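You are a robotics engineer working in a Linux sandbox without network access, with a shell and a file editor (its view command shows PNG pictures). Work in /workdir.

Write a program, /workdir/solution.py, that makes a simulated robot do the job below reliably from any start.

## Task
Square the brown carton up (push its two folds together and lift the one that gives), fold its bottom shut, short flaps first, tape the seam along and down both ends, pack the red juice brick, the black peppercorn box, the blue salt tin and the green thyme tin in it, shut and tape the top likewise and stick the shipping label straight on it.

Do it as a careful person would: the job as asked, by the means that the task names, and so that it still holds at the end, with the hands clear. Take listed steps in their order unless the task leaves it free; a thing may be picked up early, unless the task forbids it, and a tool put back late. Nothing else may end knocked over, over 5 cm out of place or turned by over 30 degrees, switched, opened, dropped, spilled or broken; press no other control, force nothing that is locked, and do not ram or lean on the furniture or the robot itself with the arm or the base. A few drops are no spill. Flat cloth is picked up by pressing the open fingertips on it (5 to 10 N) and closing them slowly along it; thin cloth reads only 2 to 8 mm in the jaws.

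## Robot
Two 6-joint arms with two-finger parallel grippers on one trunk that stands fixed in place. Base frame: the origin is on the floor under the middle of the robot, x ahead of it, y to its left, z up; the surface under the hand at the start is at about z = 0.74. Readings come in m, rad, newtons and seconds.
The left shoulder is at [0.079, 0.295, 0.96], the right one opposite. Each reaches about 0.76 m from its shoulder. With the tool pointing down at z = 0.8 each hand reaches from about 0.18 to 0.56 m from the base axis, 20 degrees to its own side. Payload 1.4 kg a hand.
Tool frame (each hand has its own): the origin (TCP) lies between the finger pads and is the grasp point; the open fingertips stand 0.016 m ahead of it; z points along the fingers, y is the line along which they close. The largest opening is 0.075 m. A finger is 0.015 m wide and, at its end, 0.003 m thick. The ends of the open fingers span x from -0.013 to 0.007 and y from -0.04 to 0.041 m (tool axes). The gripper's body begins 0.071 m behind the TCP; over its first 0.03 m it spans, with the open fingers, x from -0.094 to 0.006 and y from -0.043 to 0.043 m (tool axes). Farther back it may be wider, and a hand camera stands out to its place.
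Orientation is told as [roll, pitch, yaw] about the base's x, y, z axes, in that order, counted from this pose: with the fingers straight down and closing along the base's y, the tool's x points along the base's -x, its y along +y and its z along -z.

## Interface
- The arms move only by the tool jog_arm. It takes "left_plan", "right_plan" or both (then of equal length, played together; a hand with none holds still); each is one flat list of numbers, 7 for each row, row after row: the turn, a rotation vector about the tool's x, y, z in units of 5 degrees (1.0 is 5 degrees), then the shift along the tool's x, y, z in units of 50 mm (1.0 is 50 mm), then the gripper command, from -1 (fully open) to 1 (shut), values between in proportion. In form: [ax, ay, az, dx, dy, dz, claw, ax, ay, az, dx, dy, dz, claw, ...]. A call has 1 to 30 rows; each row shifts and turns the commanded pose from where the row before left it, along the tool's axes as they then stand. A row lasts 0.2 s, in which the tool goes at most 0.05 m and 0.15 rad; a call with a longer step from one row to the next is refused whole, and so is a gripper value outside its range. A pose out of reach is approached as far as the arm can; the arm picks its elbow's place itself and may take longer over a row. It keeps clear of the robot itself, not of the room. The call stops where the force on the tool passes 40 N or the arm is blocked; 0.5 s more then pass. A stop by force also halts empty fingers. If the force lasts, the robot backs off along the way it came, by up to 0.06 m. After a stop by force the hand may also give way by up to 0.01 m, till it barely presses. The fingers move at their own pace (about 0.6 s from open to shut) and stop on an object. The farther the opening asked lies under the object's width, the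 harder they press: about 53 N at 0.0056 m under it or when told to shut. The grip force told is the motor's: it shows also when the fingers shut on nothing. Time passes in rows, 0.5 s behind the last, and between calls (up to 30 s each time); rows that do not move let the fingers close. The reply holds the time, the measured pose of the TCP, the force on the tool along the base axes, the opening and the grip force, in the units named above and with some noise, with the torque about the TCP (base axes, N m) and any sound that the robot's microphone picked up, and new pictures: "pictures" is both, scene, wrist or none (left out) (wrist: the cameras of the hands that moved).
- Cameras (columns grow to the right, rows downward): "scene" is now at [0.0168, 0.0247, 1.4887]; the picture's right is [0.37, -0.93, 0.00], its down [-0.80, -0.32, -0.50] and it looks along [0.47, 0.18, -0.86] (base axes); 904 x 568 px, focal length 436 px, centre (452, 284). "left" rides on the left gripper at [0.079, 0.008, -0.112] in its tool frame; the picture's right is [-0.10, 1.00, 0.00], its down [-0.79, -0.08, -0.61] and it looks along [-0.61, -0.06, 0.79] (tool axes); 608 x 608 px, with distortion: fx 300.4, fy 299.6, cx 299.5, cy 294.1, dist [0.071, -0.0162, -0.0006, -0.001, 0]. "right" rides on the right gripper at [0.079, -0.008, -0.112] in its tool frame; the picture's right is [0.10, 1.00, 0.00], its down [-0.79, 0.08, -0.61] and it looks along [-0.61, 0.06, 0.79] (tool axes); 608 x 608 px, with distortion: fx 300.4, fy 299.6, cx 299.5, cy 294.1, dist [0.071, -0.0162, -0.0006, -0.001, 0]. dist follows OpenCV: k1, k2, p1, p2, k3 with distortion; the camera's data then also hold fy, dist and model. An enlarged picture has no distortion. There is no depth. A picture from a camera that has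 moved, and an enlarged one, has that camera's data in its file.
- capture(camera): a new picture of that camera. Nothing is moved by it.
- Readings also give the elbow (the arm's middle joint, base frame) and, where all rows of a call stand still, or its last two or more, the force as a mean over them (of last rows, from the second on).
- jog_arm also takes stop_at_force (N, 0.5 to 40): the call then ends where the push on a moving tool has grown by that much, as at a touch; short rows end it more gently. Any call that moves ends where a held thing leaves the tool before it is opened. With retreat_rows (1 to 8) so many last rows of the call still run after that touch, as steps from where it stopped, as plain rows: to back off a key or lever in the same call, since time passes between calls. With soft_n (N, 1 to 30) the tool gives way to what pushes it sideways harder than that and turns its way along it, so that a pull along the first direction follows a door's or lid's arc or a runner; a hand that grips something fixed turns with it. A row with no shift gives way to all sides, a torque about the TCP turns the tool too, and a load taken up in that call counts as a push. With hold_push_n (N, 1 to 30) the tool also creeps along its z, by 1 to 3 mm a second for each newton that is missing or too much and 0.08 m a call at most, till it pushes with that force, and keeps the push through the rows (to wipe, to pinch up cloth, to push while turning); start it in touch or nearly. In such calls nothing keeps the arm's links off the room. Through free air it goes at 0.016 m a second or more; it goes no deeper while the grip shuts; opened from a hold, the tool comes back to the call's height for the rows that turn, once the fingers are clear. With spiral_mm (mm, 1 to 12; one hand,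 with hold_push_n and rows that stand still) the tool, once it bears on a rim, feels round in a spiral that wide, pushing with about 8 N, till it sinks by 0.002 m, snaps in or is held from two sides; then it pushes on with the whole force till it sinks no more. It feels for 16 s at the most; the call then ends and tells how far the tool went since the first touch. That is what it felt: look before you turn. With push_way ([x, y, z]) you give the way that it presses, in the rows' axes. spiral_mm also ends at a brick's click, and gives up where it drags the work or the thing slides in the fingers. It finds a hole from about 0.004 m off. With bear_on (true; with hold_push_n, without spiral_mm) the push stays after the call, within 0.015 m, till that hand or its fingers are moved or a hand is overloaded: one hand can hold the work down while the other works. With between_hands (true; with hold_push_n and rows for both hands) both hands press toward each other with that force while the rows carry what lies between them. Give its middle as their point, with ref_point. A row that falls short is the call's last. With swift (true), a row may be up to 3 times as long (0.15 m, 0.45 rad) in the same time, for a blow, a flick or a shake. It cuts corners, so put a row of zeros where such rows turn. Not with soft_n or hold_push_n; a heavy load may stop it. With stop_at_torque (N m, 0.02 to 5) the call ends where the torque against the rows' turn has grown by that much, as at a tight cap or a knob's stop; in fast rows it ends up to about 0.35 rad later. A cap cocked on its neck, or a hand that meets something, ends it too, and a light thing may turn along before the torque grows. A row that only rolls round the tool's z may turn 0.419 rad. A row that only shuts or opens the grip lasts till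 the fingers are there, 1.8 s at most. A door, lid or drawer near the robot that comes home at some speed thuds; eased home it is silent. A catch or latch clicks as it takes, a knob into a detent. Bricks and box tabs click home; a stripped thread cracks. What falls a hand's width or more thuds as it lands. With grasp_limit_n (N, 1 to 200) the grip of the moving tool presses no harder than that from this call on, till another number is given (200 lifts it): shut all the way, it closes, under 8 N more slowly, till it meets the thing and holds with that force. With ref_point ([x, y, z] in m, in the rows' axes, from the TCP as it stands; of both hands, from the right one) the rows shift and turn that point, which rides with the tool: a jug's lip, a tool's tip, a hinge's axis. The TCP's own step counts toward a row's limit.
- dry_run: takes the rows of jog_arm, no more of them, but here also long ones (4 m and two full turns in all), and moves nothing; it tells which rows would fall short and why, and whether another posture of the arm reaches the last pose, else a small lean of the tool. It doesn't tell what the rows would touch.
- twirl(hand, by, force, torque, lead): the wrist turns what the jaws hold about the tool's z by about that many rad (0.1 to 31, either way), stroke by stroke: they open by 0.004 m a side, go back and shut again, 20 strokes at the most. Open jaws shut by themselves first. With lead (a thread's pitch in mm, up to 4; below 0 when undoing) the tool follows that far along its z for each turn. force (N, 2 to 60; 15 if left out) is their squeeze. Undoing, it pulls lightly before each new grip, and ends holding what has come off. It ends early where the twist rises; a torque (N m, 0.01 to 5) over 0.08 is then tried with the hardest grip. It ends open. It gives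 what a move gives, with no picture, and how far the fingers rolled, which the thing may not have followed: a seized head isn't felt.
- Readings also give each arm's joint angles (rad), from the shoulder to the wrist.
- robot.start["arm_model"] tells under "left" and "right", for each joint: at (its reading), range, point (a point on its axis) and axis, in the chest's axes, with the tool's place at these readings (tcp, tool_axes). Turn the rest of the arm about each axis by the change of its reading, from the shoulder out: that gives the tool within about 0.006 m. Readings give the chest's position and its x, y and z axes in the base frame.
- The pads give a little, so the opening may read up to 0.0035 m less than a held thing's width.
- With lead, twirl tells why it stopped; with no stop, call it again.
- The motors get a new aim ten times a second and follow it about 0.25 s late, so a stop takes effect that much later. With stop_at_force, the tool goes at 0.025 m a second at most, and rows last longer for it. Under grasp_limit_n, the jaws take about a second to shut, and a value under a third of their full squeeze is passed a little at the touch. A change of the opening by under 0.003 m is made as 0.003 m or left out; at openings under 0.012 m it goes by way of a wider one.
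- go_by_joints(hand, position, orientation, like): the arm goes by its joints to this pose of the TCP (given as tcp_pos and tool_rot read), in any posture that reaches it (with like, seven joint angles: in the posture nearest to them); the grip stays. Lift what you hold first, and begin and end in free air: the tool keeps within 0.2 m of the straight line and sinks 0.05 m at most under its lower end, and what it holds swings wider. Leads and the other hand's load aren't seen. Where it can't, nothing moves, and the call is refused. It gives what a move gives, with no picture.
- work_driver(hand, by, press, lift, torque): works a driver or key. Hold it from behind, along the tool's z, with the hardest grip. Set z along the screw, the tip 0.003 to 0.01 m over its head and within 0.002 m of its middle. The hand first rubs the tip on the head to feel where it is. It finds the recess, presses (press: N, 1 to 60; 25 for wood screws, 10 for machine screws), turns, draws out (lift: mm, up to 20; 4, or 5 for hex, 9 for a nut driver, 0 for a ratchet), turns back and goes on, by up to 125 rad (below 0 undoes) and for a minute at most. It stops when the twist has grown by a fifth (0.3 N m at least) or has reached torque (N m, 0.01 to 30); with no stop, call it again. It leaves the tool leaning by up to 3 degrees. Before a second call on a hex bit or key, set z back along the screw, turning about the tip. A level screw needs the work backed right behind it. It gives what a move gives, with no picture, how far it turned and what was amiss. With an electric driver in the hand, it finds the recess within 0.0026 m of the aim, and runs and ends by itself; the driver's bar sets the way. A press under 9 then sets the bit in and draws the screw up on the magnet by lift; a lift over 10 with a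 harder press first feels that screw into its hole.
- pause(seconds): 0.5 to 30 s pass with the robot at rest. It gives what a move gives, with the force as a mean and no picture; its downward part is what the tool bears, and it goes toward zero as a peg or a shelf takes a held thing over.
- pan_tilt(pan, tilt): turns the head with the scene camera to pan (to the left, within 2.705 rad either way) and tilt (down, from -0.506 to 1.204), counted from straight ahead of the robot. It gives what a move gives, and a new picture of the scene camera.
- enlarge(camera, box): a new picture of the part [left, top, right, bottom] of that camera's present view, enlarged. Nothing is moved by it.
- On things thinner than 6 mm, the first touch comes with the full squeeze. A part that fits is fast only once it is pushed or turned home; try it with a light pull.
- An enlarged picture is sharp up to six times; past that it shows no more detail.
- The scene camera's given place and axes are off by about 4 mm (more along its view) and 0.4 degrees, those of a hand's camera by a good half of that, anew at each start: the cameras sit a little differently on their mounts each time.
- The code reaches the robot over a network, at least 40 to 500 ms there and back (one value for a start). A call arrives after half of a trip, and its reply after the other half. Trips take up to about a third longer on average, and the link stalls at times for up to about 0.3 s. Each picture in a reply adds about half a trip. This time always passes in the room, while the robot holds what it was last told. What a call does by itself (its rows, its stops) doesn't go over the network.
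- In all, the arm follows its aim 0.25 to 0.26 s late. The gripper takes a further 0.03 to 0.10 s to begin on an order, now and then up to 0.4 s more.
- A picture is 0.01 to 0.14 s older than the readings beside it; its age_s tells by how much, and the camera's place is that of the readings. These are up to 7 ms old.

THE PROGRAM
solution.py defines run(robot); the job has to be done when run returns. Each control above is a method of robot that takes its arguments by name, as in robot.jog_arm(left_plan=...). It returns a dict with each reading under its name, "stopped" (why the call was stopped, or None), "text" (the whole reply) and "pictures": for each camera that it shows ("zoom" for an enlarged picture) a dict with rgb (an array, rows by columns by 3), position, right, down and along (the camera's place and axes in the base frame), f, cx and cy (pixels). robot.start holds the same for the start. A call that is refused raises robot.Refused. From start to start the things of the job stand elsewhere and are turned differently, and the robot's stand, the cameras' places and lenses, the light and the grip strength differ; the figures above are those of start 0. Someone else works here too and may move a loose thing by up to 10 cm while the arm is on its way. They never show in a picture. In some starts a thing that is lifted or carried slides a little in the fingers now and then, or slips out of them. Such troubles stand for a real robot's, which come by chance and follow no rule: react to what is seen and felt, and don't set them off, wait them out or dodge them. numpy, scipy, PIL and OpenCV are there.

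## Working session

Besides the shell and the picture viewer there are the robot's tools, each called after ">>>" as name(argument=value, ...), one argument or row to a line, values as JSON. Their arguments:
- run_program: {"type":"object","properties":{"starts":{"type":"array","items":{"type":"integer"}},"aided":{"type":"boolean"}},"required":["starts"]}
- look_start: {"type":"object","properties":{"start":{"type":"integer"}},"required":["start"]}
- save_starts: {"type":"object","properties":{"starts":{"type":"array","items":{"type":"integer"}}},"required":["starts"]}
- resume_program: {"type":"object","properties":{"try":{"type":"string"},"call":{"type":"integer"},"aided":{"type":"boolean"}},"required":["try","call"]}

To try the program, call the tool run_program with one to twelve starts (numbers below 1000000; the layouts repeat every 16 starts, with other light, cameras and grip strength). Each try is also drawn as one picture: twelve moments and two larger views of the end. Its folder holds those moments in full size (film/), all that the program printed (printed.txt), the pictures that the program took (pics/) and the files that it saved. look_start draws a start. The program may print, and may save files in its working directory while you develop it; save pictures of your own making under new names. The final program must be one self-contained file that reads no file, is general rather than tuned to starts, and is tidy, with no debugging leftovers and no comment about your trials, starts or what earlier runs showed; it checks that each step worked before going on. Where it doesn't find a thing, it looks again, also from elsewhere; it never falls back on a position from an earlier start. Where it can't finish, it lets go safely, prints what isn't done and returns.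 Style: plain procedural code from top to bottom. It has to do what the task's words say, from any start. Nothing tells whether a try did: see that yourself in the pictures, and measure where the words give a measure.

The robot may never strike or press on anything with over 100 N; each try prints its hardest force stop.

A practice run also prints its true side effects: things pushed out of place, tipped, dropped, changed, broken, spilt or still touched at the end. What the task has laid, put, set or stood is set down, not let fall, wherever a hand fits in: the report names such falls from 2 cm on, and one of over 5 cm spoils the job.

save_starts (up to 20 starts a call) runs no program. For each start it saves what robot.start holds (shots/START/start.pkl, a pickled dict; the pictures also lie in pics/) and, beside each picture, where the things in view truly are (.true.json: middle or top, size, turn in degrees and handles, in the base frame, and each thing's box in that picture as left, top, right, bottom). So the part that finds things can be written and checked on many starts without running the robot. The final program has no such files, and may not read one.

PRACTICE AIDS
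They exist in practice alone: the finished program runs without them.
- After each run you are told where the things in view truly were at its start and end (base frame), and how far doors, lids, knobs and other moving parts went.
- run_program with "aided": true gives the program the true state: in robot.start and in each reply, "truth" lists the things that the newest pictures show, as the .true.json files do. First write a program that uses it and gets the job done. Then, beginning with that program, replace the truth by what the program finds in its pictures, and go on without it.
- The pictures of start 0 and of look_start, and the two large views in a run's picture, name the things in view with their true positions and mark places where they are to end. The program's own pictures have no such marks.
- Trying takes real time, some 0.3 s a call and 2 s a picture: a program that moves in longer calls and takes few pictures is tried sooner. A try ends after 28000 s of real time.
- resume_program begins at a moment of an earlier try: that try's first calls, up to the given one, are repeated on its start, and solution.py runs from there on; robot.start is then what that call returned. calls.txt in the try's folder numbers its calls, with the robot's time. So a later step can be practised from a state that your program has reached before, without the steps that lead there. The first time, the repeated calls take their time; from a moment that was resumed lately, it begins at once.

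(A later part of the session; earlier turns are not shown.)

```bash
cd /workdir; cat src/a_arm.py src/b_see.py
```

```text
import itertools
import re
import cv2
import numpy as np
from scipy.spatial.transform import Rotation
HANDS = ('left', 'right')
OTHER = {'left': 'right', 'right': 'left'}
TABLE = 0.74
D = np.pi / 180
S = {}
class Failed(Exception): pass
def V(*a): return np.array(a, float)
X, Y, Z = np.eye(3)
DOWN = np.diag([-1., 1., -1.])
def norm(v): return np.linalg.norm(v, axis=-1)
def unit(v): return np.asarray(v, float) / norm(v)[..., None]
def expm(w): return cv2.Rodrigues(np.asarray(w, float))[0]
def logm(R): return Rotation.from_matrix(R).as_rotvec()
def rx(a): return expm(X * a)
def ry(a): return expm(Y * a)
def rz(a): return expm(Z * a)
def wrap(a): return (a + np.pi) % (2 * np.pi) - np.pi
def heading(v): return np.arctan2(v[1], v[0])
def level(a): return V(np.cos(a), np.sin(a), 0)
def axes(z, x):
    z = unit(z); x = unit(np.asarray(x, float) - np.dot(x, z) * z)
    return np.column_stack([x, np.cross(z, x), z])
def frame(R, p):
    T = np.eye(4); T[:3, :3] = R; T[:3, 3] = p
    return T
def inv(T): return frame(T[:3, :3].T, -T[:3, :3].T @ T[:3, 3])
def at(T, *p): return np.asarray(p[0] if len(p) == 1 else p, float) @ T[:3, :3].T + T[:3, 3]
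def shifted(T, d): return frame(T[:3, :3], T[:3, 3] + d)
def between(a, b, t): return frame(a[:3, :3] @ expm(logm(a[:3, :3].T @ b[:3, :3]) * t), a[:3, 3] + (b[:3, 3] - a[:3, 3]) * t)
# ---- the arms; a pose is the frame of the fingertips
BASE = {'left': V(0.06, 0.3, 0.96), 'right': V(0.06, -0.3, 0.96)}
UPPER, FORE, FORE_BEND, LINK = 0.264, np.hypot(0.245, 0.06), np.arctan2(0.06, 0.245), 0.074
TCP = V(0, 0, -0.016)
WRIST = V(-0.044, 0, -0.1823)
LOW = V(-2.58, -1.535, 0.035, -1.535, -1.535, -2.059)
HIGH = V(2.58, 2.059, 3.054, 1.535, 1.535, 2.059)
STIFF = V(80, 80, 80, 10, 10, 10)
SAG = 0.12
S['fix'] = {h: np.zeros(24) for h in HANDS}
def dot(a, b): return np.sum(a * b, -1)
def ideal_joints(hand, T):
    T = np.asarray(T); x, z = T[..., :3, 0], T[..., :3, 2]
    w = T[..., :3, 3] + T[..., :3, :3] @ WRIST - BASE[hand]
    turn = np.arctan2(w[..., 1], w[..., 0])
    out = np.stack([np.cos(turn), np.sin(turn), 0 * turn], -1)
    swing = np.arcsin(np.clip(dot(z, np.cross(Z, out)), -1, 1))
    dip = np.arctan2(-z[..., 2], dot(z, out))
    r, h = dot(w, out) - 0.02 - LINK * np.cos(dip), w[..., 2] + LINK * np.sin(dip)
    d = np.hypot(r, h)
    bend = np.arccos(np.clip((d * d - UPPER ** 2 - FORE ** 2) / (2 * UPPER * FORE), -1, 1))
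    shoulder = np.arctan2(r, h) - np.arctan2(FORE * np.sin(bend), UPPER + FORE * np.cos(bend))
    x0 = -np.sin(dip)[..., None] * out - np.cos(dip)[..., None] * Z
    q = np.stack([turn, shoulder, bend + FORE_BEND, wrap(dip + np.pi / 2 - shoulder - bend - FORE_BEND), swing, np.arctan2(dot(np.cross(x0, x), z), dot(x0, x))], -1)
    return q, d
def ideal_links(hand, q):
    q = np.asarray(q, float)[..., None]; c, s = np.cos, np.sin
    out = c(q[..., 0, :]) * X + s(q[..., 0, :]) * Y
    lean = lambda a: s(a) * out + c(a) * Z
    a = q[..., 1, :] + q[..., 2, :]; b = a + q[..., 3, :]
    shoulder = BASE[hand] + 0.02 * out
    elbow = shoulder + UPPER * lean(q[..., 1, :])
    f = elbow + FORE * lean(a - FORE_BEND); w = f + LINK * lean(b)
    z = lean(b) * c(q[..., 4, :]) + np.cross(Z, out) * s(q[..., 4, :]); x0 = lean(b + np.pi / 2)
    x = x0 * c(q[..., 5, :]) + np.cross(z, x0) * s(q[..., 5, :])
    T = np.zeros(q.shape[:-2] + (4, 4)); T[..., 3, 3] = 1
    T[..., :3, :3] = np.stack([x, np.cross(z, x), z], -1); T[..., :3, 3] = w - T[..., :3, :3] @ WRIST
    balls = [shoulder + (elbow - shoulder) * t for t in (0.5, 0.75, 1)] + [f - t * lean(a) for t in (0.22, 0.16, 0.11, 0.055, 0)] + [w - 0.062 * x0, (w + f) / 2 - 0.03 * x0]
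    return T, np.stack(balls, -2)
ARM_RADII = V(0.06, 0.06, 0.05, 0.08, 0.045, 0.042, 0.04, 0.044, 0.04, 0.034)
def nudge(x): return frame(expm(x[:3]), x[3:])
def slack(q, fix):
    """How far the joints truly stand from their readings: a fixed part and the sag under the arm's weight."""
    a = q[..., 1] + q[..., 2]; b = a + q[..., 3]
    wrist = 1.1 * np.sin(b); elbow = wrist + 4.4 * np.sin(a - FORE_BEND)
    load = np.stack([0 * a, elbow + 7.8 * np.sin(q[..., 1]), elbow, wrist, 0.43 * np.cos(b) * np.sin(q[..., 4]), 0 * a], -1)
    return fix[:6] + (SAG + fix[6:12]) * load / STIFF
def seat(hand, fix): return shifted(nudge(fix[12:18]), BASE[hand] - expm(fix[12:15]) @ BASE[hand])
def links(hand, q, fix=None):
    """True poses for joint readings, and the middles of the balls that cover the arm."""
    fix = S['fix'][hand] if fix is None else fix; q = np.asarray(q, float)
    T, arm = ideal_links(hand, q + slack(q, fix)); B = seat(hand, fix)
    return B @ T, at(B, arm)
def fk(hand, q): return links(hand, q)[0]
def ik(hand, T):
    """Joint readings for true poses, and how far (rad) they keep from the arm's limits."""
    q, d = ideal_joints(hand, inv(seat(hand, S['fix'][hand])) @ np.asarray(T)); q = q - slack(q - slack(q, S['fix'][hand]), S['fix'][hand])
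    return q, np.minimum(np.minimum(q - LOW, HIGH - q).min(-1), (UPPER + FORE - d) * 10)
FINGER = np.array([(0.002, 0.001, -0.003, 0.003), (-0.008, 0.001, -0.003, 0.003), (0.001, 0.002, -0.016, 0.004), (-0.014, 0.002, -0.016, 0.004), (0, 0.003, -0.031, 0.005), (-0.022, 0.003, -0.031, 0.005),
                   (-0.002, 0.007, -0.051, 0.008), (-0.02, 0.007, -0.051, 0.008), (-0.038, 0.007, -0.051, 0.008), (-0.058, 0.009, -0.066, 0.01), (-0.006, 0.014, -0.076, 0.014), (-0.04, 0.014, -0.076, 0.014), (-0.078, 0.012, -0.079, 0.013)])
PALM = np.array([(-0.044, 0, -0.182, 0.033), (-0.044, 0, -0.146, 0.031), (0.085, 0, -0.138, 0.02), (0.055, 0, -0.143, 0.013), (0.033, 0, -0.145, 0.012), (0.01, 0, -0.147, 0.012)]
                + [(x, y, -0.103, 0.017) for x in (-0.078, -0.044, -0.01) for y in (-0.028, 0, 0.028)])
RAIL = np.array([(-0.092, y, -0.088, 0.006) for y in (-0.046, 0.046)])
def hand_balls(width, held=None):
    one = FINGER + V(0, width / 2, 0, 0)
    return np.vstack([np.stack([one, one * V(1, -1, 1, 1)], 1).reshape(-1, 4), PALM] + ([] if held is None else [held]))
def balls(hand, q, width=None, fix=None):
    T, arm = links(hand, q, fix)
    b = hand_balls(S['width'][hand] if width is None else width, S['held'][hand] if fix is None else RAIL)
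    return np.concatenate([b[:, :3] @ np.swapaxes(T[..., :3, :3], -1, -2) + T[..., None, :3, 3], arm], -2), np.r_[b[:, 3], ARM_RADII]
def carry(hand, T, b): S['held'][hand] = None if b is None else np.column_stack([at(T, b[:, :3]), b[:, 3]])
def box(T, *size): return T, V(*size) / 2
def box_gap(b, P):
    d = np.abs((P - b[0][..., None, :3, 3]) @ b[0][..., :3, :3]) - b[1]
    return norm(np.maximum(d, 0)) + np.minimum(d.max(-1), 0)
# The robot keeps its arms out of this box, as they stand by their readings.
BODY = box(frame(np.eye(3), (0, 0, 0.8)), 0.318, 0.876, 0.19)
AS_READ = np.r_[np.zeros(6), np.full(6, -SAG), np.zeros(12)]
def off_body(hand, q, width=None):
    P, r = balls(hand, q, width, AS_READ)
    return (box_gap(BODY, P) - r).min(-1)
def gap(hand, q, width=None, touch=(), skip=(), tips=16, other=None, carton=None):
    """The least room (m) round the arm. The fingertips may touch the things in touch; those in skip don't count."""
    P, r = balls(hand, q, width); least = np.full(P.shape[:-2], 1.0)
    for name, boxes in {**S['things'], **({'carton': carton} if carton else {})}.items():
        if name in skip: continue
        k = tips if name in touch else 0
        for b in boxes: least = np.minimum(least, (box_gap(b, P[..., k:, :]) - r[k:]).min(-1))
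    if 'arm' not in skip:
        O, o = balls(OTHER[hand], np.reshape([joints(OTHER[hand]), S['aim'][OTHER[hand]]] if other is None else other, (-1, 6))); O, o = O.reshape(-1, 3), np.tile(o, len(O))
        d2 = dot(P, P)[..., None] + dot(O, O) - 2 * P @ O.T
        least = np.minimum(least, (np.sqrt(np.maximum(d2, 0)) - r[:, None] - o).min((-1, -2)) - S['apart'])
    n = len(r) - len(ARM_RADII)
    own = norm(P[..., :n, None, :] - P[..., None, n:n + 3, :]) - r[:n, None] - 0.05; shoulders = norm(P[..., :n, None, :] - np.array(list(BASE.values()))) - r[:n, None] - 0.068
    body = off_body(hand, q, width)
    return np.min([least, own.min((-1, -2)), shoulders.min((-1, -2)), body, 3 * body - 0.012], 0)
def jacobian(hand, q, point=V(0, 0, 0)):
    T = fk(hand, q + 1e-4 * np.vstack([np.zeros(6), np.eye(6)]))
    p = T[:, :3, 3] + T[:, :3, :3] @ point
    return np.hstack([p[1:] - p[0], logm(T[1:, :3, :3] @ T[0, :3, :3].T)]).T / 1e-4
def give(hand, q, force, point=V(0, 0, 0)):
    """How far the soft joints yield while the hand pushes with this force, short of where the robot deems the arm blocked."""
    J = jacobian(hand, q, point)[:3]; yielded = J.T @ force / STIFF
    return yielded * min(1, 0.1 / (norm(J @ yielded) + 1e-9))
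def droop(hand, Q):
    """How far the joints yield under what the hand holds."""
    return np.array([give(hand, q, *S['load'][hand]) if S['load'][hand] else 0 * q for q in Q])
def felt(hand, point=V(0, 0, 0)):
    q = joints(hand)
    return np.linalg.lstsq(jacobian(hand, q, point)[:3].T / STIFF[:, None], S['aim'][hand] - q, rcond=None)[0]
# ---- calls
def reading(hand):
    r = S['last']; R = Rotation.from_euler('xyz', r[hand + '_tool_rot']).as_matrix() @ DOWN
    return frame(R, r[hand + '_tcp_pos'] - R @ TCP)
def pose(hand): return fk(hand, joints(hand))
def tip(hand): return pose(hand)[:3, 3]
def joints(hand): return ideal_joints(hand, reading(hand))[0]
def opening(hand): return S['last'][hand + '_opening']
def begin(robot):
    S.update(robot=robot, last=robot.start, n=0, apart=0.005, missed=[], busy=[], heard='', adrift=set(), held={h: None for h in HANDS}, load={h: None for h in HANDS}, taken={h: None for h in HANDS}, rng=np.random.default_rng(0), head=np.zeros(6), at={}, kind={}, taped=np.zeros(2, bool))
    S['mount'] = {h: inv(reading(h)) @ camera_frame(robot.start['pictures'][h]) for h in HANDS if h in robot.start['pictures']}; S['size'] = 904, 568
    S['aim'], S['sent'] = [{h: joints(h) for h in HANDS} for _ in range(2)]
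    S['width'] = {h: min(opening(h), 0.075) for h in HANDS}
    S['things'] = {'table': [box(frame(np.eye(3), (0.5, 0, TABLE - 0.1)), 3, 3, 0.2)], 'plate': [box(frame(np.eye(3), (0, 0, 0.87)), 0.314, 0.866, 0.05)],
                   'mast': [box(frame(np.eye(3), (-0.04, 0, 1.25)), 0.08, 0.08, 0.7)]}
def call(name, **kw):
    S['n'] += 1  # dev
    try: r = getattr(S['robot'], name)(**kw)
    except S['robot'].Refused as error: raise Failed('the robot refuses: %s' % error)
    if 'left_tcp_pos' in r: S['last'] = r
    S['heard'] += ' '.join(re.findall('heard:(.*)', r['text']))
    truth()  # dev
    return r
def note(hand, sent): S['sent'][hand] = sent; S['aim'][hand] = sent - droop(hand, [sent - droop(hand, [sent])[0]])[0]
def play(ways, speed=0.24, widths=None, shortfalls=0, **kw):
    """Send the arms' aims through lists of joint angles of equal length."""
    S['width'].update(widths or {})
    ways = {h: np.vstack([S['sent'][h], np.clip(w + droop(h, w), LOW + V(0, 0, 0.4, 0, 0, 0) + 0.02, HIGH - 0.02)]) for h, w in ways.items()}
    n = len(next(iter(ways.values()))); fine = np.linspace(0, n - 1, 8 * n - 7)
    along = lambda w, t: np.stack([np.interp(t, np.arange(n), c) for c in w.T], -1)
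    cost = np.full(len(fine) - 1, 1e-6)
    for h, w in ways.items():
        Q = along(w, fine); T = fk(h, Q)
        turn = norm(logm(np.swapaxes(T[:-1, :3, :3], 1, 2) @ T[1:, :3, :3]))
        cost = np.max([cost, norm(np.diff(T[:, :3, 3] + T[:, :3, :3] @ TCP, axis=0)) / 0.2 / speed, turn / min(0.14, speed * 1.2), np.abs(np.diff(Q, axis=0)).max(1) / 0.2], 0)
    total = np.r_[0, np.cumsum(cost)]
    times = np.interp(np.linspace(0, total[-1], int(np.ceil(total[-1] * 1.03)) + 1), total, fine)
    ways = {h: along(w, times) for h, w in ways.items()}
    for i in range(0, len(times) - 1, 30):
        plans = {}
        for h, w in ways.items():
            T = ideal_links(h, w[i:i + 31])[0] @ frame(np.eye(3), TCP); step = np.linalg.inv(T[:-1]) @ T[1:]
            claw = np.full(len(step), np.clip(1 - S['width'][h] / 0.0375, -1, 1))
            plans[h + '_plan'] = np.column_stack([logm(step[:, :3, :3]) / (5 * D), step[:, :3, 3] / 0.05, claw]).ravel().tolist()
        r = call('jog_arm', **plans, **kw)
        for h, w in ways.items(): note(h, w[i:i + 31][-1])
        extra = [l for l in r['text'].split('\n') if not l.startswith(('t:', 'left_', 'right_', 'chest', 'head', 'stops so far', 'left joints', 'right joints'))]  # dev
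        P('#%d t=%.1f' % (S['n'], r['t']), ' | '.join('%s p=%s F=%s o=%.4f' % (h[0], tip(h), np.round(felt(h), 1), opening(h)) for h in ways), *extra)  # dev
        if r['stopped'] or 'out of reach' in r['text']:
            P('!!', r['stopped'], *[(np.round(w[i], 2), np.round(w[min(i + int(re.search(r'row (\d+)', r['stopped'] or r['text'])[1]), len(w) - 1)], 2), np.round(joints(h), 2), r[h + '_joint angles']) for h, w in ways.items() if r['stopped']])  # dev
            bearing = {h: [S['aim'][h]] for h in HANDS if h not in ways and norm(felt(h)) > 3}
            row = min(i + int(re.search(r'row (\d+)', r['stopped'] or r['text'])[1]), len(times) - 1)
            for h in HANDS if r['stopped'] else ways: note(h, joints(h) if r['stopped'] else ways[h][row - bool(re.search(h + " hand out of reach.*robot's body", r['text']))]); S['adrift'].add(h)
            P('   ft', *[S['last'][h + '_ft_force'] for h in HANDS])  # dev
            if 'left the tool' in r['text'] and all(S['held'][h] is None for h in ways):
                if bearing: play(bearing)
                return play({h: w[row:] for h, w in ways.items()}, speed, **kw)
            short = re.search(r'short by ([\d.]+) m and ([\d.]+) rad', r['text'])
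            if r['stopped'] or not short or float(short[1]) > 0.01 or float(short[2]) > 0.15 or shortfalls > 4:
                S['apart'] += 0.008 * ('other arm' in r['text'])
                raise Failed(r['stopped'] or 'out of reach')
            return play({h: w[row + 1:] for h, w in ways.items()}, speed, None, shortfalls + 1, **kw) if row + 1 < len(times) else r
    return r
def line(hand, poses, start=None, step=0.012):
    """Joint angles along straight lines through the poses."""
    way, a = [], fk(hand, S['aim'][hand]) if start is None else start
    for b in poses:
        n = int(max(norm(b[:3, 3] - a[:3, 3]) / step, norm(logm(a[:3, :3].T @ b[:3, :3])) / 0.08)) + 1
        way += [between(a, b, (k + 1) / n) for k in range(n)]; a = b
    q, m = ik(hand, way)
    if m.min() < 0: P('UNREACHABLE', hand, q[m.argmin()], m.min())  # dev
    return q
def go(hand, *poses, speed=0.1, width=None, **kw):
    return play({hand: line(hand, poses)}, speed, None if width is None else {hand: width}, **kw)
def jaws(hand, width, **kw): return play({hand: [S['aim'][hand]]}, widths={hand: width}, **kw)
def bear(hand, T, force=0 * Z, point=0 * Z):
    """The aims with which the hand stands at these poses while it pushes with these forces, or with less where the aims would lie in the robot's body."""
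    q = ik(hand, np.reshape(T, (-1, 4, 4)))[0]; aims = [a + np.outer(np.linspace(1, 0.4, 7), give(hand, a, f, point)) for a, f in zip(q, np.broadcast_to(force, (len(q), 3)))]
< truncated lines 223-255 >
...u])] + [b]
                i, j = sorted(rng.choice(len(way), 2, replace=False))
                if j > i + 1 and free(way[i], way[j]): way = way[:i + 1] + way[j:]
            return way[1:]
    if room > 0.005: return route(hand, a, b, room / 2.5, **kw)
    P('TROUBLE route', np.round(a, 2), np.round(b, 2), ends, why(hand, fk(hand, np.array([a, b])), 0.02, **kw), [f.name for f in __import__('traceback').extract_stack()[-5:-2]])  # dev
    raise Failed('no free way for the %s hand' % hand)
def travel(hand, goal, width=None, speed=0.24, **kw):
    q = ik(hand, goal)[0] if np.ndim(goal) == 2 else goal
    wide = max(S['width'][hand], width or 0) if width is None or norm(q - S['aim'][hand]) < 0.8 else width
    play({hand: route(hand, S['aim'][hand], q, width=wide, **kw)}, speed, None if width is None else {hand: width})
    if hand in S['adrift']: settle(hand, S['sent'][hand]); S['adrift'].remove(hand)
def settle(hand, q):
    """Tell the robot outright where the hand is to stand, as rows only say how it moves."""
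    T = ideal_links(hand, q)[0]; turn = Rotation.from_matrix(T[:3, :3] @ DOWN).as_euler('xyz')
    call('go_by_joints', hand=hand, position=at(T, TCP).tolist(), orientation=turn.tolist(), like=list(S['last'][hand + '_joint angles'])); note(hand, q)
    P('sync', hand, np.round(felt(hand), 1), S['last']['t'], S['last']['text'][:150])  # dev
def ways(make, *ranges):
    """The lists of poses that make gives for all settings, and a small price for those that come later in their ranges."""
    index = list(itertools.product(*[range(len(r)) for r in ranges]))
    WHICH.append([[r[i] for r, i in zip(ranges, k)] for k in index])  # dev
    return np.array([make(*[r[i] for r, i in zip(ranges, k)]) for k in index]), np.sum(index, 1) * 3e-4, WHICH[-1]
def pick(hand, T, options, enough=0.02, force=None, **kw):
    """The best of these ways, laid into the frame T, and its room and reach as a share of enough; a force must not bend the wrist too far."""
    poses = T @ options[0]; q, m = ik(hand, poses)
    score = np.minimum(m.min(1) * 0.1, (1.5 - np.abs(np.diff(q, axis=1)).max((1, 2), initial=0)) * 0.1); ok = score > 0
    if ok.any(): score[ok] = np.minimum(score[ok], gap(hand, q[ok], **kw).min(1))
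    if force is not None: score[ok] = np.minimum(score[ok], [0.07 * (0.22 - norm(force @ jacobian(hand, Q[len(Q) // 2])[:3] / STIFF)) for Q in q[ok]])
    score = np.minimum(score, enough) - ~ok; k = (score - options[1]).argmax()
    if not S.get('quiet'): P('  chose', hand, options[2][k], round(score[k], 4), why(hand, poses[k], enough, **kw))  # dev
    return poses[k], score[k] / enough
def aim_axes(lean, toward, camera):
    """Fingers tilted by lean from straight down toward a heading, with the camera on the side of another heading."""
    return expm(level(toward - np.pi / 2) * lean) @ rz(camera + np.pi) @ DOWN
def tool(lean, toward, camera, *p):
    """A pose with the fingers tilted from straight down toward a heading, and the camera so far round from that heading, in degrees."""
    return frame(aim_axes(lean * D, toward * D, (toward + camera) * D), p[0] if len(p) == 1 else p)
def place(x, y, turn): return frame(rz(turn), V(x, y, TABLE))
CORNERS = np.array(list(itertools.product((-1, 1), repeat=3)), float)
GRID = np.array(list(itertools.product(np.linspace(-1, 1, 7), np.linspace(-1, 1, 5), [0])))
def clearance(boxes, own='carton'):
    """The least room between these boards and the other things."""
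    P = np.vstack([at(T, GRID * half) for T, half in boxes])
    others = [b for name, group in S['things'].items() if name != own for b in group[name == 'table':]]
    O = np.vstack([at(T, CORNERS * half) for T, half in others])
    return min([box_gap(b, P).min() for b in others] + [box_gap(b, O).min() for b in boxes])
def inside(P):
    """How far these points keep from the table's edges."""
    return (TOP[1][:2] - np.abs(at(inv(S['at']['table']), P)[..., :2])).min()
def search(rate, choices, prices):
    """The choice with the best rating less its price; a rating is 1 at most."""
    best = -np.inf, None
    quiet = S.get('quiet'); S['quiet'] = True  # dev
    for k in np.argsort(prices):
        if 1 - prices[k] <= best[0]: break
        worst = 1
        for r in rate(choices[k]):
            worst = min(worst, r)
            if worst - prices[k] <= best[0]: break
        else: best = worst - prices[k], choices[k], worst
    S['quiet'] = quiet  # dev
    if not quiet: P('  search', np.round(best[2], 2), 'price %.2f' % (best[2] - best[0]))  # dev
    return best[1:]
# ---- pictures
CYLINDER = np.array([level(a * D) + z * Z for a in range(0, 360, 20) for z in (-1, 1)])
HUES = {'white': V(0, 0, 0.2), 'bright': V(0.4, 0.4, 0.2), 'grey': V(-0.9, 0, 1.2), 'red': V(0.18, -0.24, 0), 'green': V(-0.16, 0.38, -0.32), 'blue': V(-0.36, 0, 0.28), 'tape': V(1.05, -0.95, 0)}
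def solids(boxes, form=CORNERS): return [(T, form * half) for T, half in boxes]
def camera_frame(p): return frame(Rotation.from_matrix(np.column_stack([p['right'], p['down'], p['along']])).as_matrix(), p['position'])
def picture(p):
    """A picture freed of distortion, with its camera's frame and matrix."""
    M = np.array([[p['f'], 0, p['cx']], [0, p.get('fy', p['f']), p['cy']], [0, 0, 1]]); rgb = np.asarray(p['rgb'], np.uint8)
    if 'dist' in p: rgb = cv2.undistort(rgb, M, np.array(p['dist'], float))
    return {'rgb': rgb.astype(np.float32), 'T': camera_frame(p), 'M': M, 'hidden': np.zeros(rgb.shape[:2], np.uint8)}
def pixel(pic, P, T=None):
    p = at(inv(pic['T'] if T is None else T), P) @ pic['M'].T
    return p[..., :2] / np.maximum(p[..., 2:], 1e-3)
def sample(image, uv, border=0):
    uv = np.asarray(np.clip(uv, -1e4, 1e4), np.float32); flat = uv.reshape(len(uv), -1, 2)
    return cv2.remap(image, flat[..., 0], flat[..., 1], cv2.INTER_LINEAR, borderValue=border).reshape(uv.shape[:-1] + image.shape[2:])
def paint(pic, bodies):
    """The mask of what these convex bodies cover."""
    mask = np.zeros(pic['hidden'].shape, np.uint8)
    for T, points in bodies:
        P = at(T, points); P = P[at(inv(pic['T']), P)[:, 2] > 0.01]
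        if len(P): cv2.fillConvexPoly(mask, cv2.convexHull(np.clip(pixel(pic, P) * 8, -1e5, 1e5).astype(np.int32)), 1, shift=3)
    return mask
def hide(pic, P, r):
    """Mark what these balls hide."""
    for c, radius in zip(at(inv(pic['T']), P), r):
        if c[2] < 0.3 * norm(c) or norm(c) < 1.05 * radius: continue
        rim = (c + CYLINDER[::2, :2] @ axes(c, Y)[:, :2].T * radius / np.sqrt(1 - radius ** 2 / dot(c, c))) @ pic['M'].T
        if rim[:, 2].min() > 0.002: cv2.fillConvexPoly(pic['hidden'], (rim[:, :2] / rim[:, 2:]).astype(np.int32), 1)
def view(camera, p):
    """A picture with its camera's corrected place, and what the robot itself hides in it."""
    pic = picture(p); pic['told'] = pic['T']
    if camera == 'scene': pic['T'] = pic['T'] @ nudge(S['head'])
    else:
        pic['q'] = joints(camera); pic['T'] = pose(camera) @ inv(reading(camera)) @ pic['T'] @ nudge(S['fix'][camera][18:])
        pic['hidden'][max(0, int(p['cy'] + 0.42 * p['f'])):] = 1
    for hand in HANDS:
        P, r = balls(hand, joints(hand), opening(hand)); n = 2 * len(FINGER) if hand == camera else None
        hide(pic, P[:n], r[:n] + (0.003 if hand == camera else 0.008))
        if hand != camera: hide(pic, BASE[hand] + np.outer((-0.04, 0.02, 0.08), Z), [0.055] * 3)
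    for T, half in S['things']['plate']: pic['hidden'] |= paint(pic, [(T, GRID * (half + 0.004) + z * half * Z) for z in (-1, 1)])
    pic['hidden'][:5] = pic['hidden'][-5:] = pic['hidden'][:, :5] = pic['hidden'][:, -5:] = 1
    return pic
def look(camera): return view(camera, call('capture', camera=camera)['pictures'][camera])
def turn_head(pan, tilt=1.0):
    pic = view('scene', call('pan_tilt', pan=pan, tilt=tilt)['pictures']['scene']); S['eye'] = {k: pic[k] for k in ('T', 'M')}
    return pic
def close_up(point, half):
    """A picture from the head, enlarged to this many metres round the point."""
    size = V(*S['size']); r = half * S['eye']['M'][0, 0] / norm(point - S['eye']['T'][:3, 3])
    if (np.abs(pixel(S['eye'], point) - size / 2) + r > size / 2).any(): turn_head(heading(point))
    r = size * min(r / size[1], 0.5)
    u = np.clip(pixel(S['eye'], point), r, size - r)
    return view('scene', call('enlarge', camera='scene', box=[int(a) for a in np.r_[u - r, u + r]])['pictures']['zoom'])
def tone(pic, name):
    """How strongly each pixel shows this colour; the print on the items is filled in."""
    if name not in pic:
        c = cv2.GaussianBlur(pic['rgb'], (0, 0), 0.8) + 10; size = int(0.006 * pic['M'][0, 0] / (pic['T'][2, 3] - TABLE)) * 2 + 1
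        image = np.float32(-0.2 * np.log(c.max(-1)) if name == 'black' else c @ V(1, 0, -1) / c.sum(-1) if name == 'brown' else np.log(c) @ HUES[name])
        pic[name] = image if name in ('brown', 'white', 'bright', 'grey', 'tape') else cv2.morphologyEx(image, cv2.MORPH_CLOSE, cv2.getStructuringElement(cv2.MORPH_ELLIPSE, (size, size)))
    return pic[name]
def outline(pic, bodies, step=4):
    """Points on the bodies' common outline: whose they are, where on it, the outward direction in the picture, and their pixels."""
    whose, local, normal, uv = [], [], [], []
    for k, (T, points) in enumerate(bodies):
        c = pixel(pic, at(T, points)); ring = cv2.convexHull(c.astype(np.float32), returnPoints=False)[:, 0]
        for i, j in zip(ring, np.roll(ring, -1)):
            n = min(int(norm(c[j] - c[i]) / step + 0.5), 150)
            if not n: continue
            p = points[i] + (points[j] - points[i]) * ((np.arange(n) + 0.5) / n)[:, None]
            whose += [k] * n; local.append(p); uv.append(pixel(pic, at(T, p))); normal += [unit((c[j] - c[i])[::-1] * (1, -1))] * n
    if not whose: return np.zeros(0, int), np.zeros((0, 3)), np.zeros((0, 2)), np.zeros((0, 2))
    whose, local, normal, uv = np.array(whose), np.vstack(local), np.array(normal), np.vstack(uv)
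    mask = paint(pic, bodies); rim = cv2.findContours(cv2.morphologyEx(mask, cv2.MORPH_CLOSE, np.ones((7, 7))), cv2.RETR_EXTERNAL, cv2.CHAIN_APPROX_SIMPLE)[0]
    mask = cv2.drawContours(mask, rim, -1, 1, cv2.FILLED).astype(np.float32)
    free = (sample(mask, uv + 2 * normal) + sample(mask, uv + 6 * normal) < 0.3) & (sample(mask, uv - 4 * normal) > 0.5)
    return whose[free], local[free], normal[free], uv[free]
def edges(pic, image, uv, normal, reach):
    """Where, along each normal, the image steps down; by how much; and whether that line is in plain view."""
    w = max(2, reach // 4); t = np.arange(-reach - w, reach + w + 1.0)
    lines = uv[:, None] + t[:, None] * normal[:, None]
    run = np.cumsum(sample(image, lines), 1)
    fall = (2 * run[:, w:-w] - run[:, :-2 * w] - run[:, 2 * w:]) / w
    i = (fall * np.exp(-0.3 * (t[w:-w] / reach) ** 2))[:, 1:-1].argmax(1) + 1; k = np.arange(len(uv))
    a, b, c = fall[k, i - 1], fall[k, i], fall[k, i + 1]
    off = t[w + i] + 0.5 + np.clip(0.5 * (a - c) / np.minimum(a - 2 * b + c, -1e-6), -1, 1)
    return off, b, sample(pic['hidden'].astype(np.float32), lines, 1).max(1) < 0.5
def solve(misfit, x, spread, scale, times=3):
    """Robust least squares with a pull toward zero; spread is each unknown's likely size."""
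    for _ in range(times):
        r = misfit(x); J = np.column_stack([misfit(x + 1e-3 * s * e) - r for s, e in zip(spread, np.eye(len(x)))]) / 1e-3
        w = 1 / (1 + (r / scale) ** 2) ** 2 / scale ** 2
        x = x - spread * np.linalg.solve(J.T @ (J * w[:, None]) + np.eye(len(x)), J.T @ (w * r) + x / spread)
    return x
def fit_outline(pics, colour, shape, x, spread, reaches, camera=lambda x, pic: pic['T'], part=0.85):
    """Fit the unknowns x so that the outline of the bodies shape(x) lies on the edges of this colour; gives the share of it that does."""
    for reach in reaches:
        seen, strength, bodies, count, whole = [], [], shape(x), 0, 0
        for pic in pics:
            moved = dict(pic, T=camera(x, pic)); whose, local, normal, uv = outline(moved, bodies)
            if not len(uv): continue
            off, fall, clear = edges(pic, tone(pic, colour), uv, normal, reach); ok = clear & (fall > 0.03); count += clear.sum(); whole = max(whole, len(uv))
            seen.append((pic, whose[ok], local[ok], normal[ok], dot(uv[ok], normal[ok]) + off[ok])); strength += list(np.minimum(fall[ok] / 0.07, 1))
        if count < 12: return x, 0
        def misfit(x):
            T = np.array([b[0] for b in shape(x)])
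            return np.concatenate([dot(pixel(pic, (T[k, :3, :3] @ p[..., None])[..., 0] + T[k, :3, 3], camera(x, pic)), n) - goal for pic, k, p, n, goal in seen])
        x = solve(misfit, x, spread, reach / 2.5)
    return x, dot(np.abs(misfit(x)) < reach / 2, strength) / max(count, part * whole)
def slid(T, x):
    """A frame turned about the upright through its origin by x[2], and shifted by x[0] and x[1]."""
    return frame(rz(x[2]) @ T[:3, :3], T[:3, 3] + V(x[0], x[1], 0))
def scan(pics, colour, plates, spots, turns, margin):
    """The few frames, at these spots and turns, in which this colour best steps down across the rims of these plates."""
    rim = GRID[np.abs(GRID).max(1) > 0.99]; rim = np.vstack([rim, rim * np.where(np.abs(rim) < 1, 0.6, 1)])
    inner, outer = [np.vstack([at(T, rim * np.maximum(half + m, half / 4)) for T, half in plates]) for m in (-margin, margin)]
    score, seen = np.zeros((2, len(turns), len(spots)))
    for pic in pics:
        image = np.where(pic['hidden'], np.nan, cv2.GaussianBlur(tone(pic, colour), (0, 0), 1.5)).astype(np.float32)
        for k, turn in enumerate(turns):
            a, b = [sample(image, pixel(pic, spots[:, None] + P @ rz(turn).T), np.nan) for P in (inner, outer)]
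            score[k] += np.nan_to_num(np.clip(a - b, -0.05, 0.3)).sum(1); seen[k] += np.isfinite(a - b).sum(1)
    best = []; score /= np.sqrt(seen + 1)
    for _ in range(3):
        k, i = np.unravel_index(score.argmax(), score.shape); best.append(frame(rz(turns[k]), spots[i])); score[:, norm(spots - spots[i]) < 5 * margin] = -1
    return best
def refine(pics, colour, bodies, T, slack, part=0.85):
    """The frame near T in which the outline of these bodies fits the pictures, and the share of it that does."""
    pixels = max(pic['M'][0, 0] / norm(pic['T'][:3, 3] - T[:3, 3]) for pic in pics); size = max(norm(at(B, points)).max() for B, points in bodies)
    x, share = fit_outline(pics, colour, lambda x: [(slid(T, x) @ B, points) for B, points in bodies], np.zeros(3), V(slack, slack, slack / size) * 2, np.geomspace(max(slack * pixels, 6), max(0.004 * pixels, 4), 4).astype(int), part=part)
    return slid(T, x), share
def spread_over(T, half, step):
    """Points that cover this level rectangle."""
    return at(T, np.array(list(itertools.product(np.arange(-half[0], half[0], step), np.arange(-half[1], half[1], step), [0]))))
```

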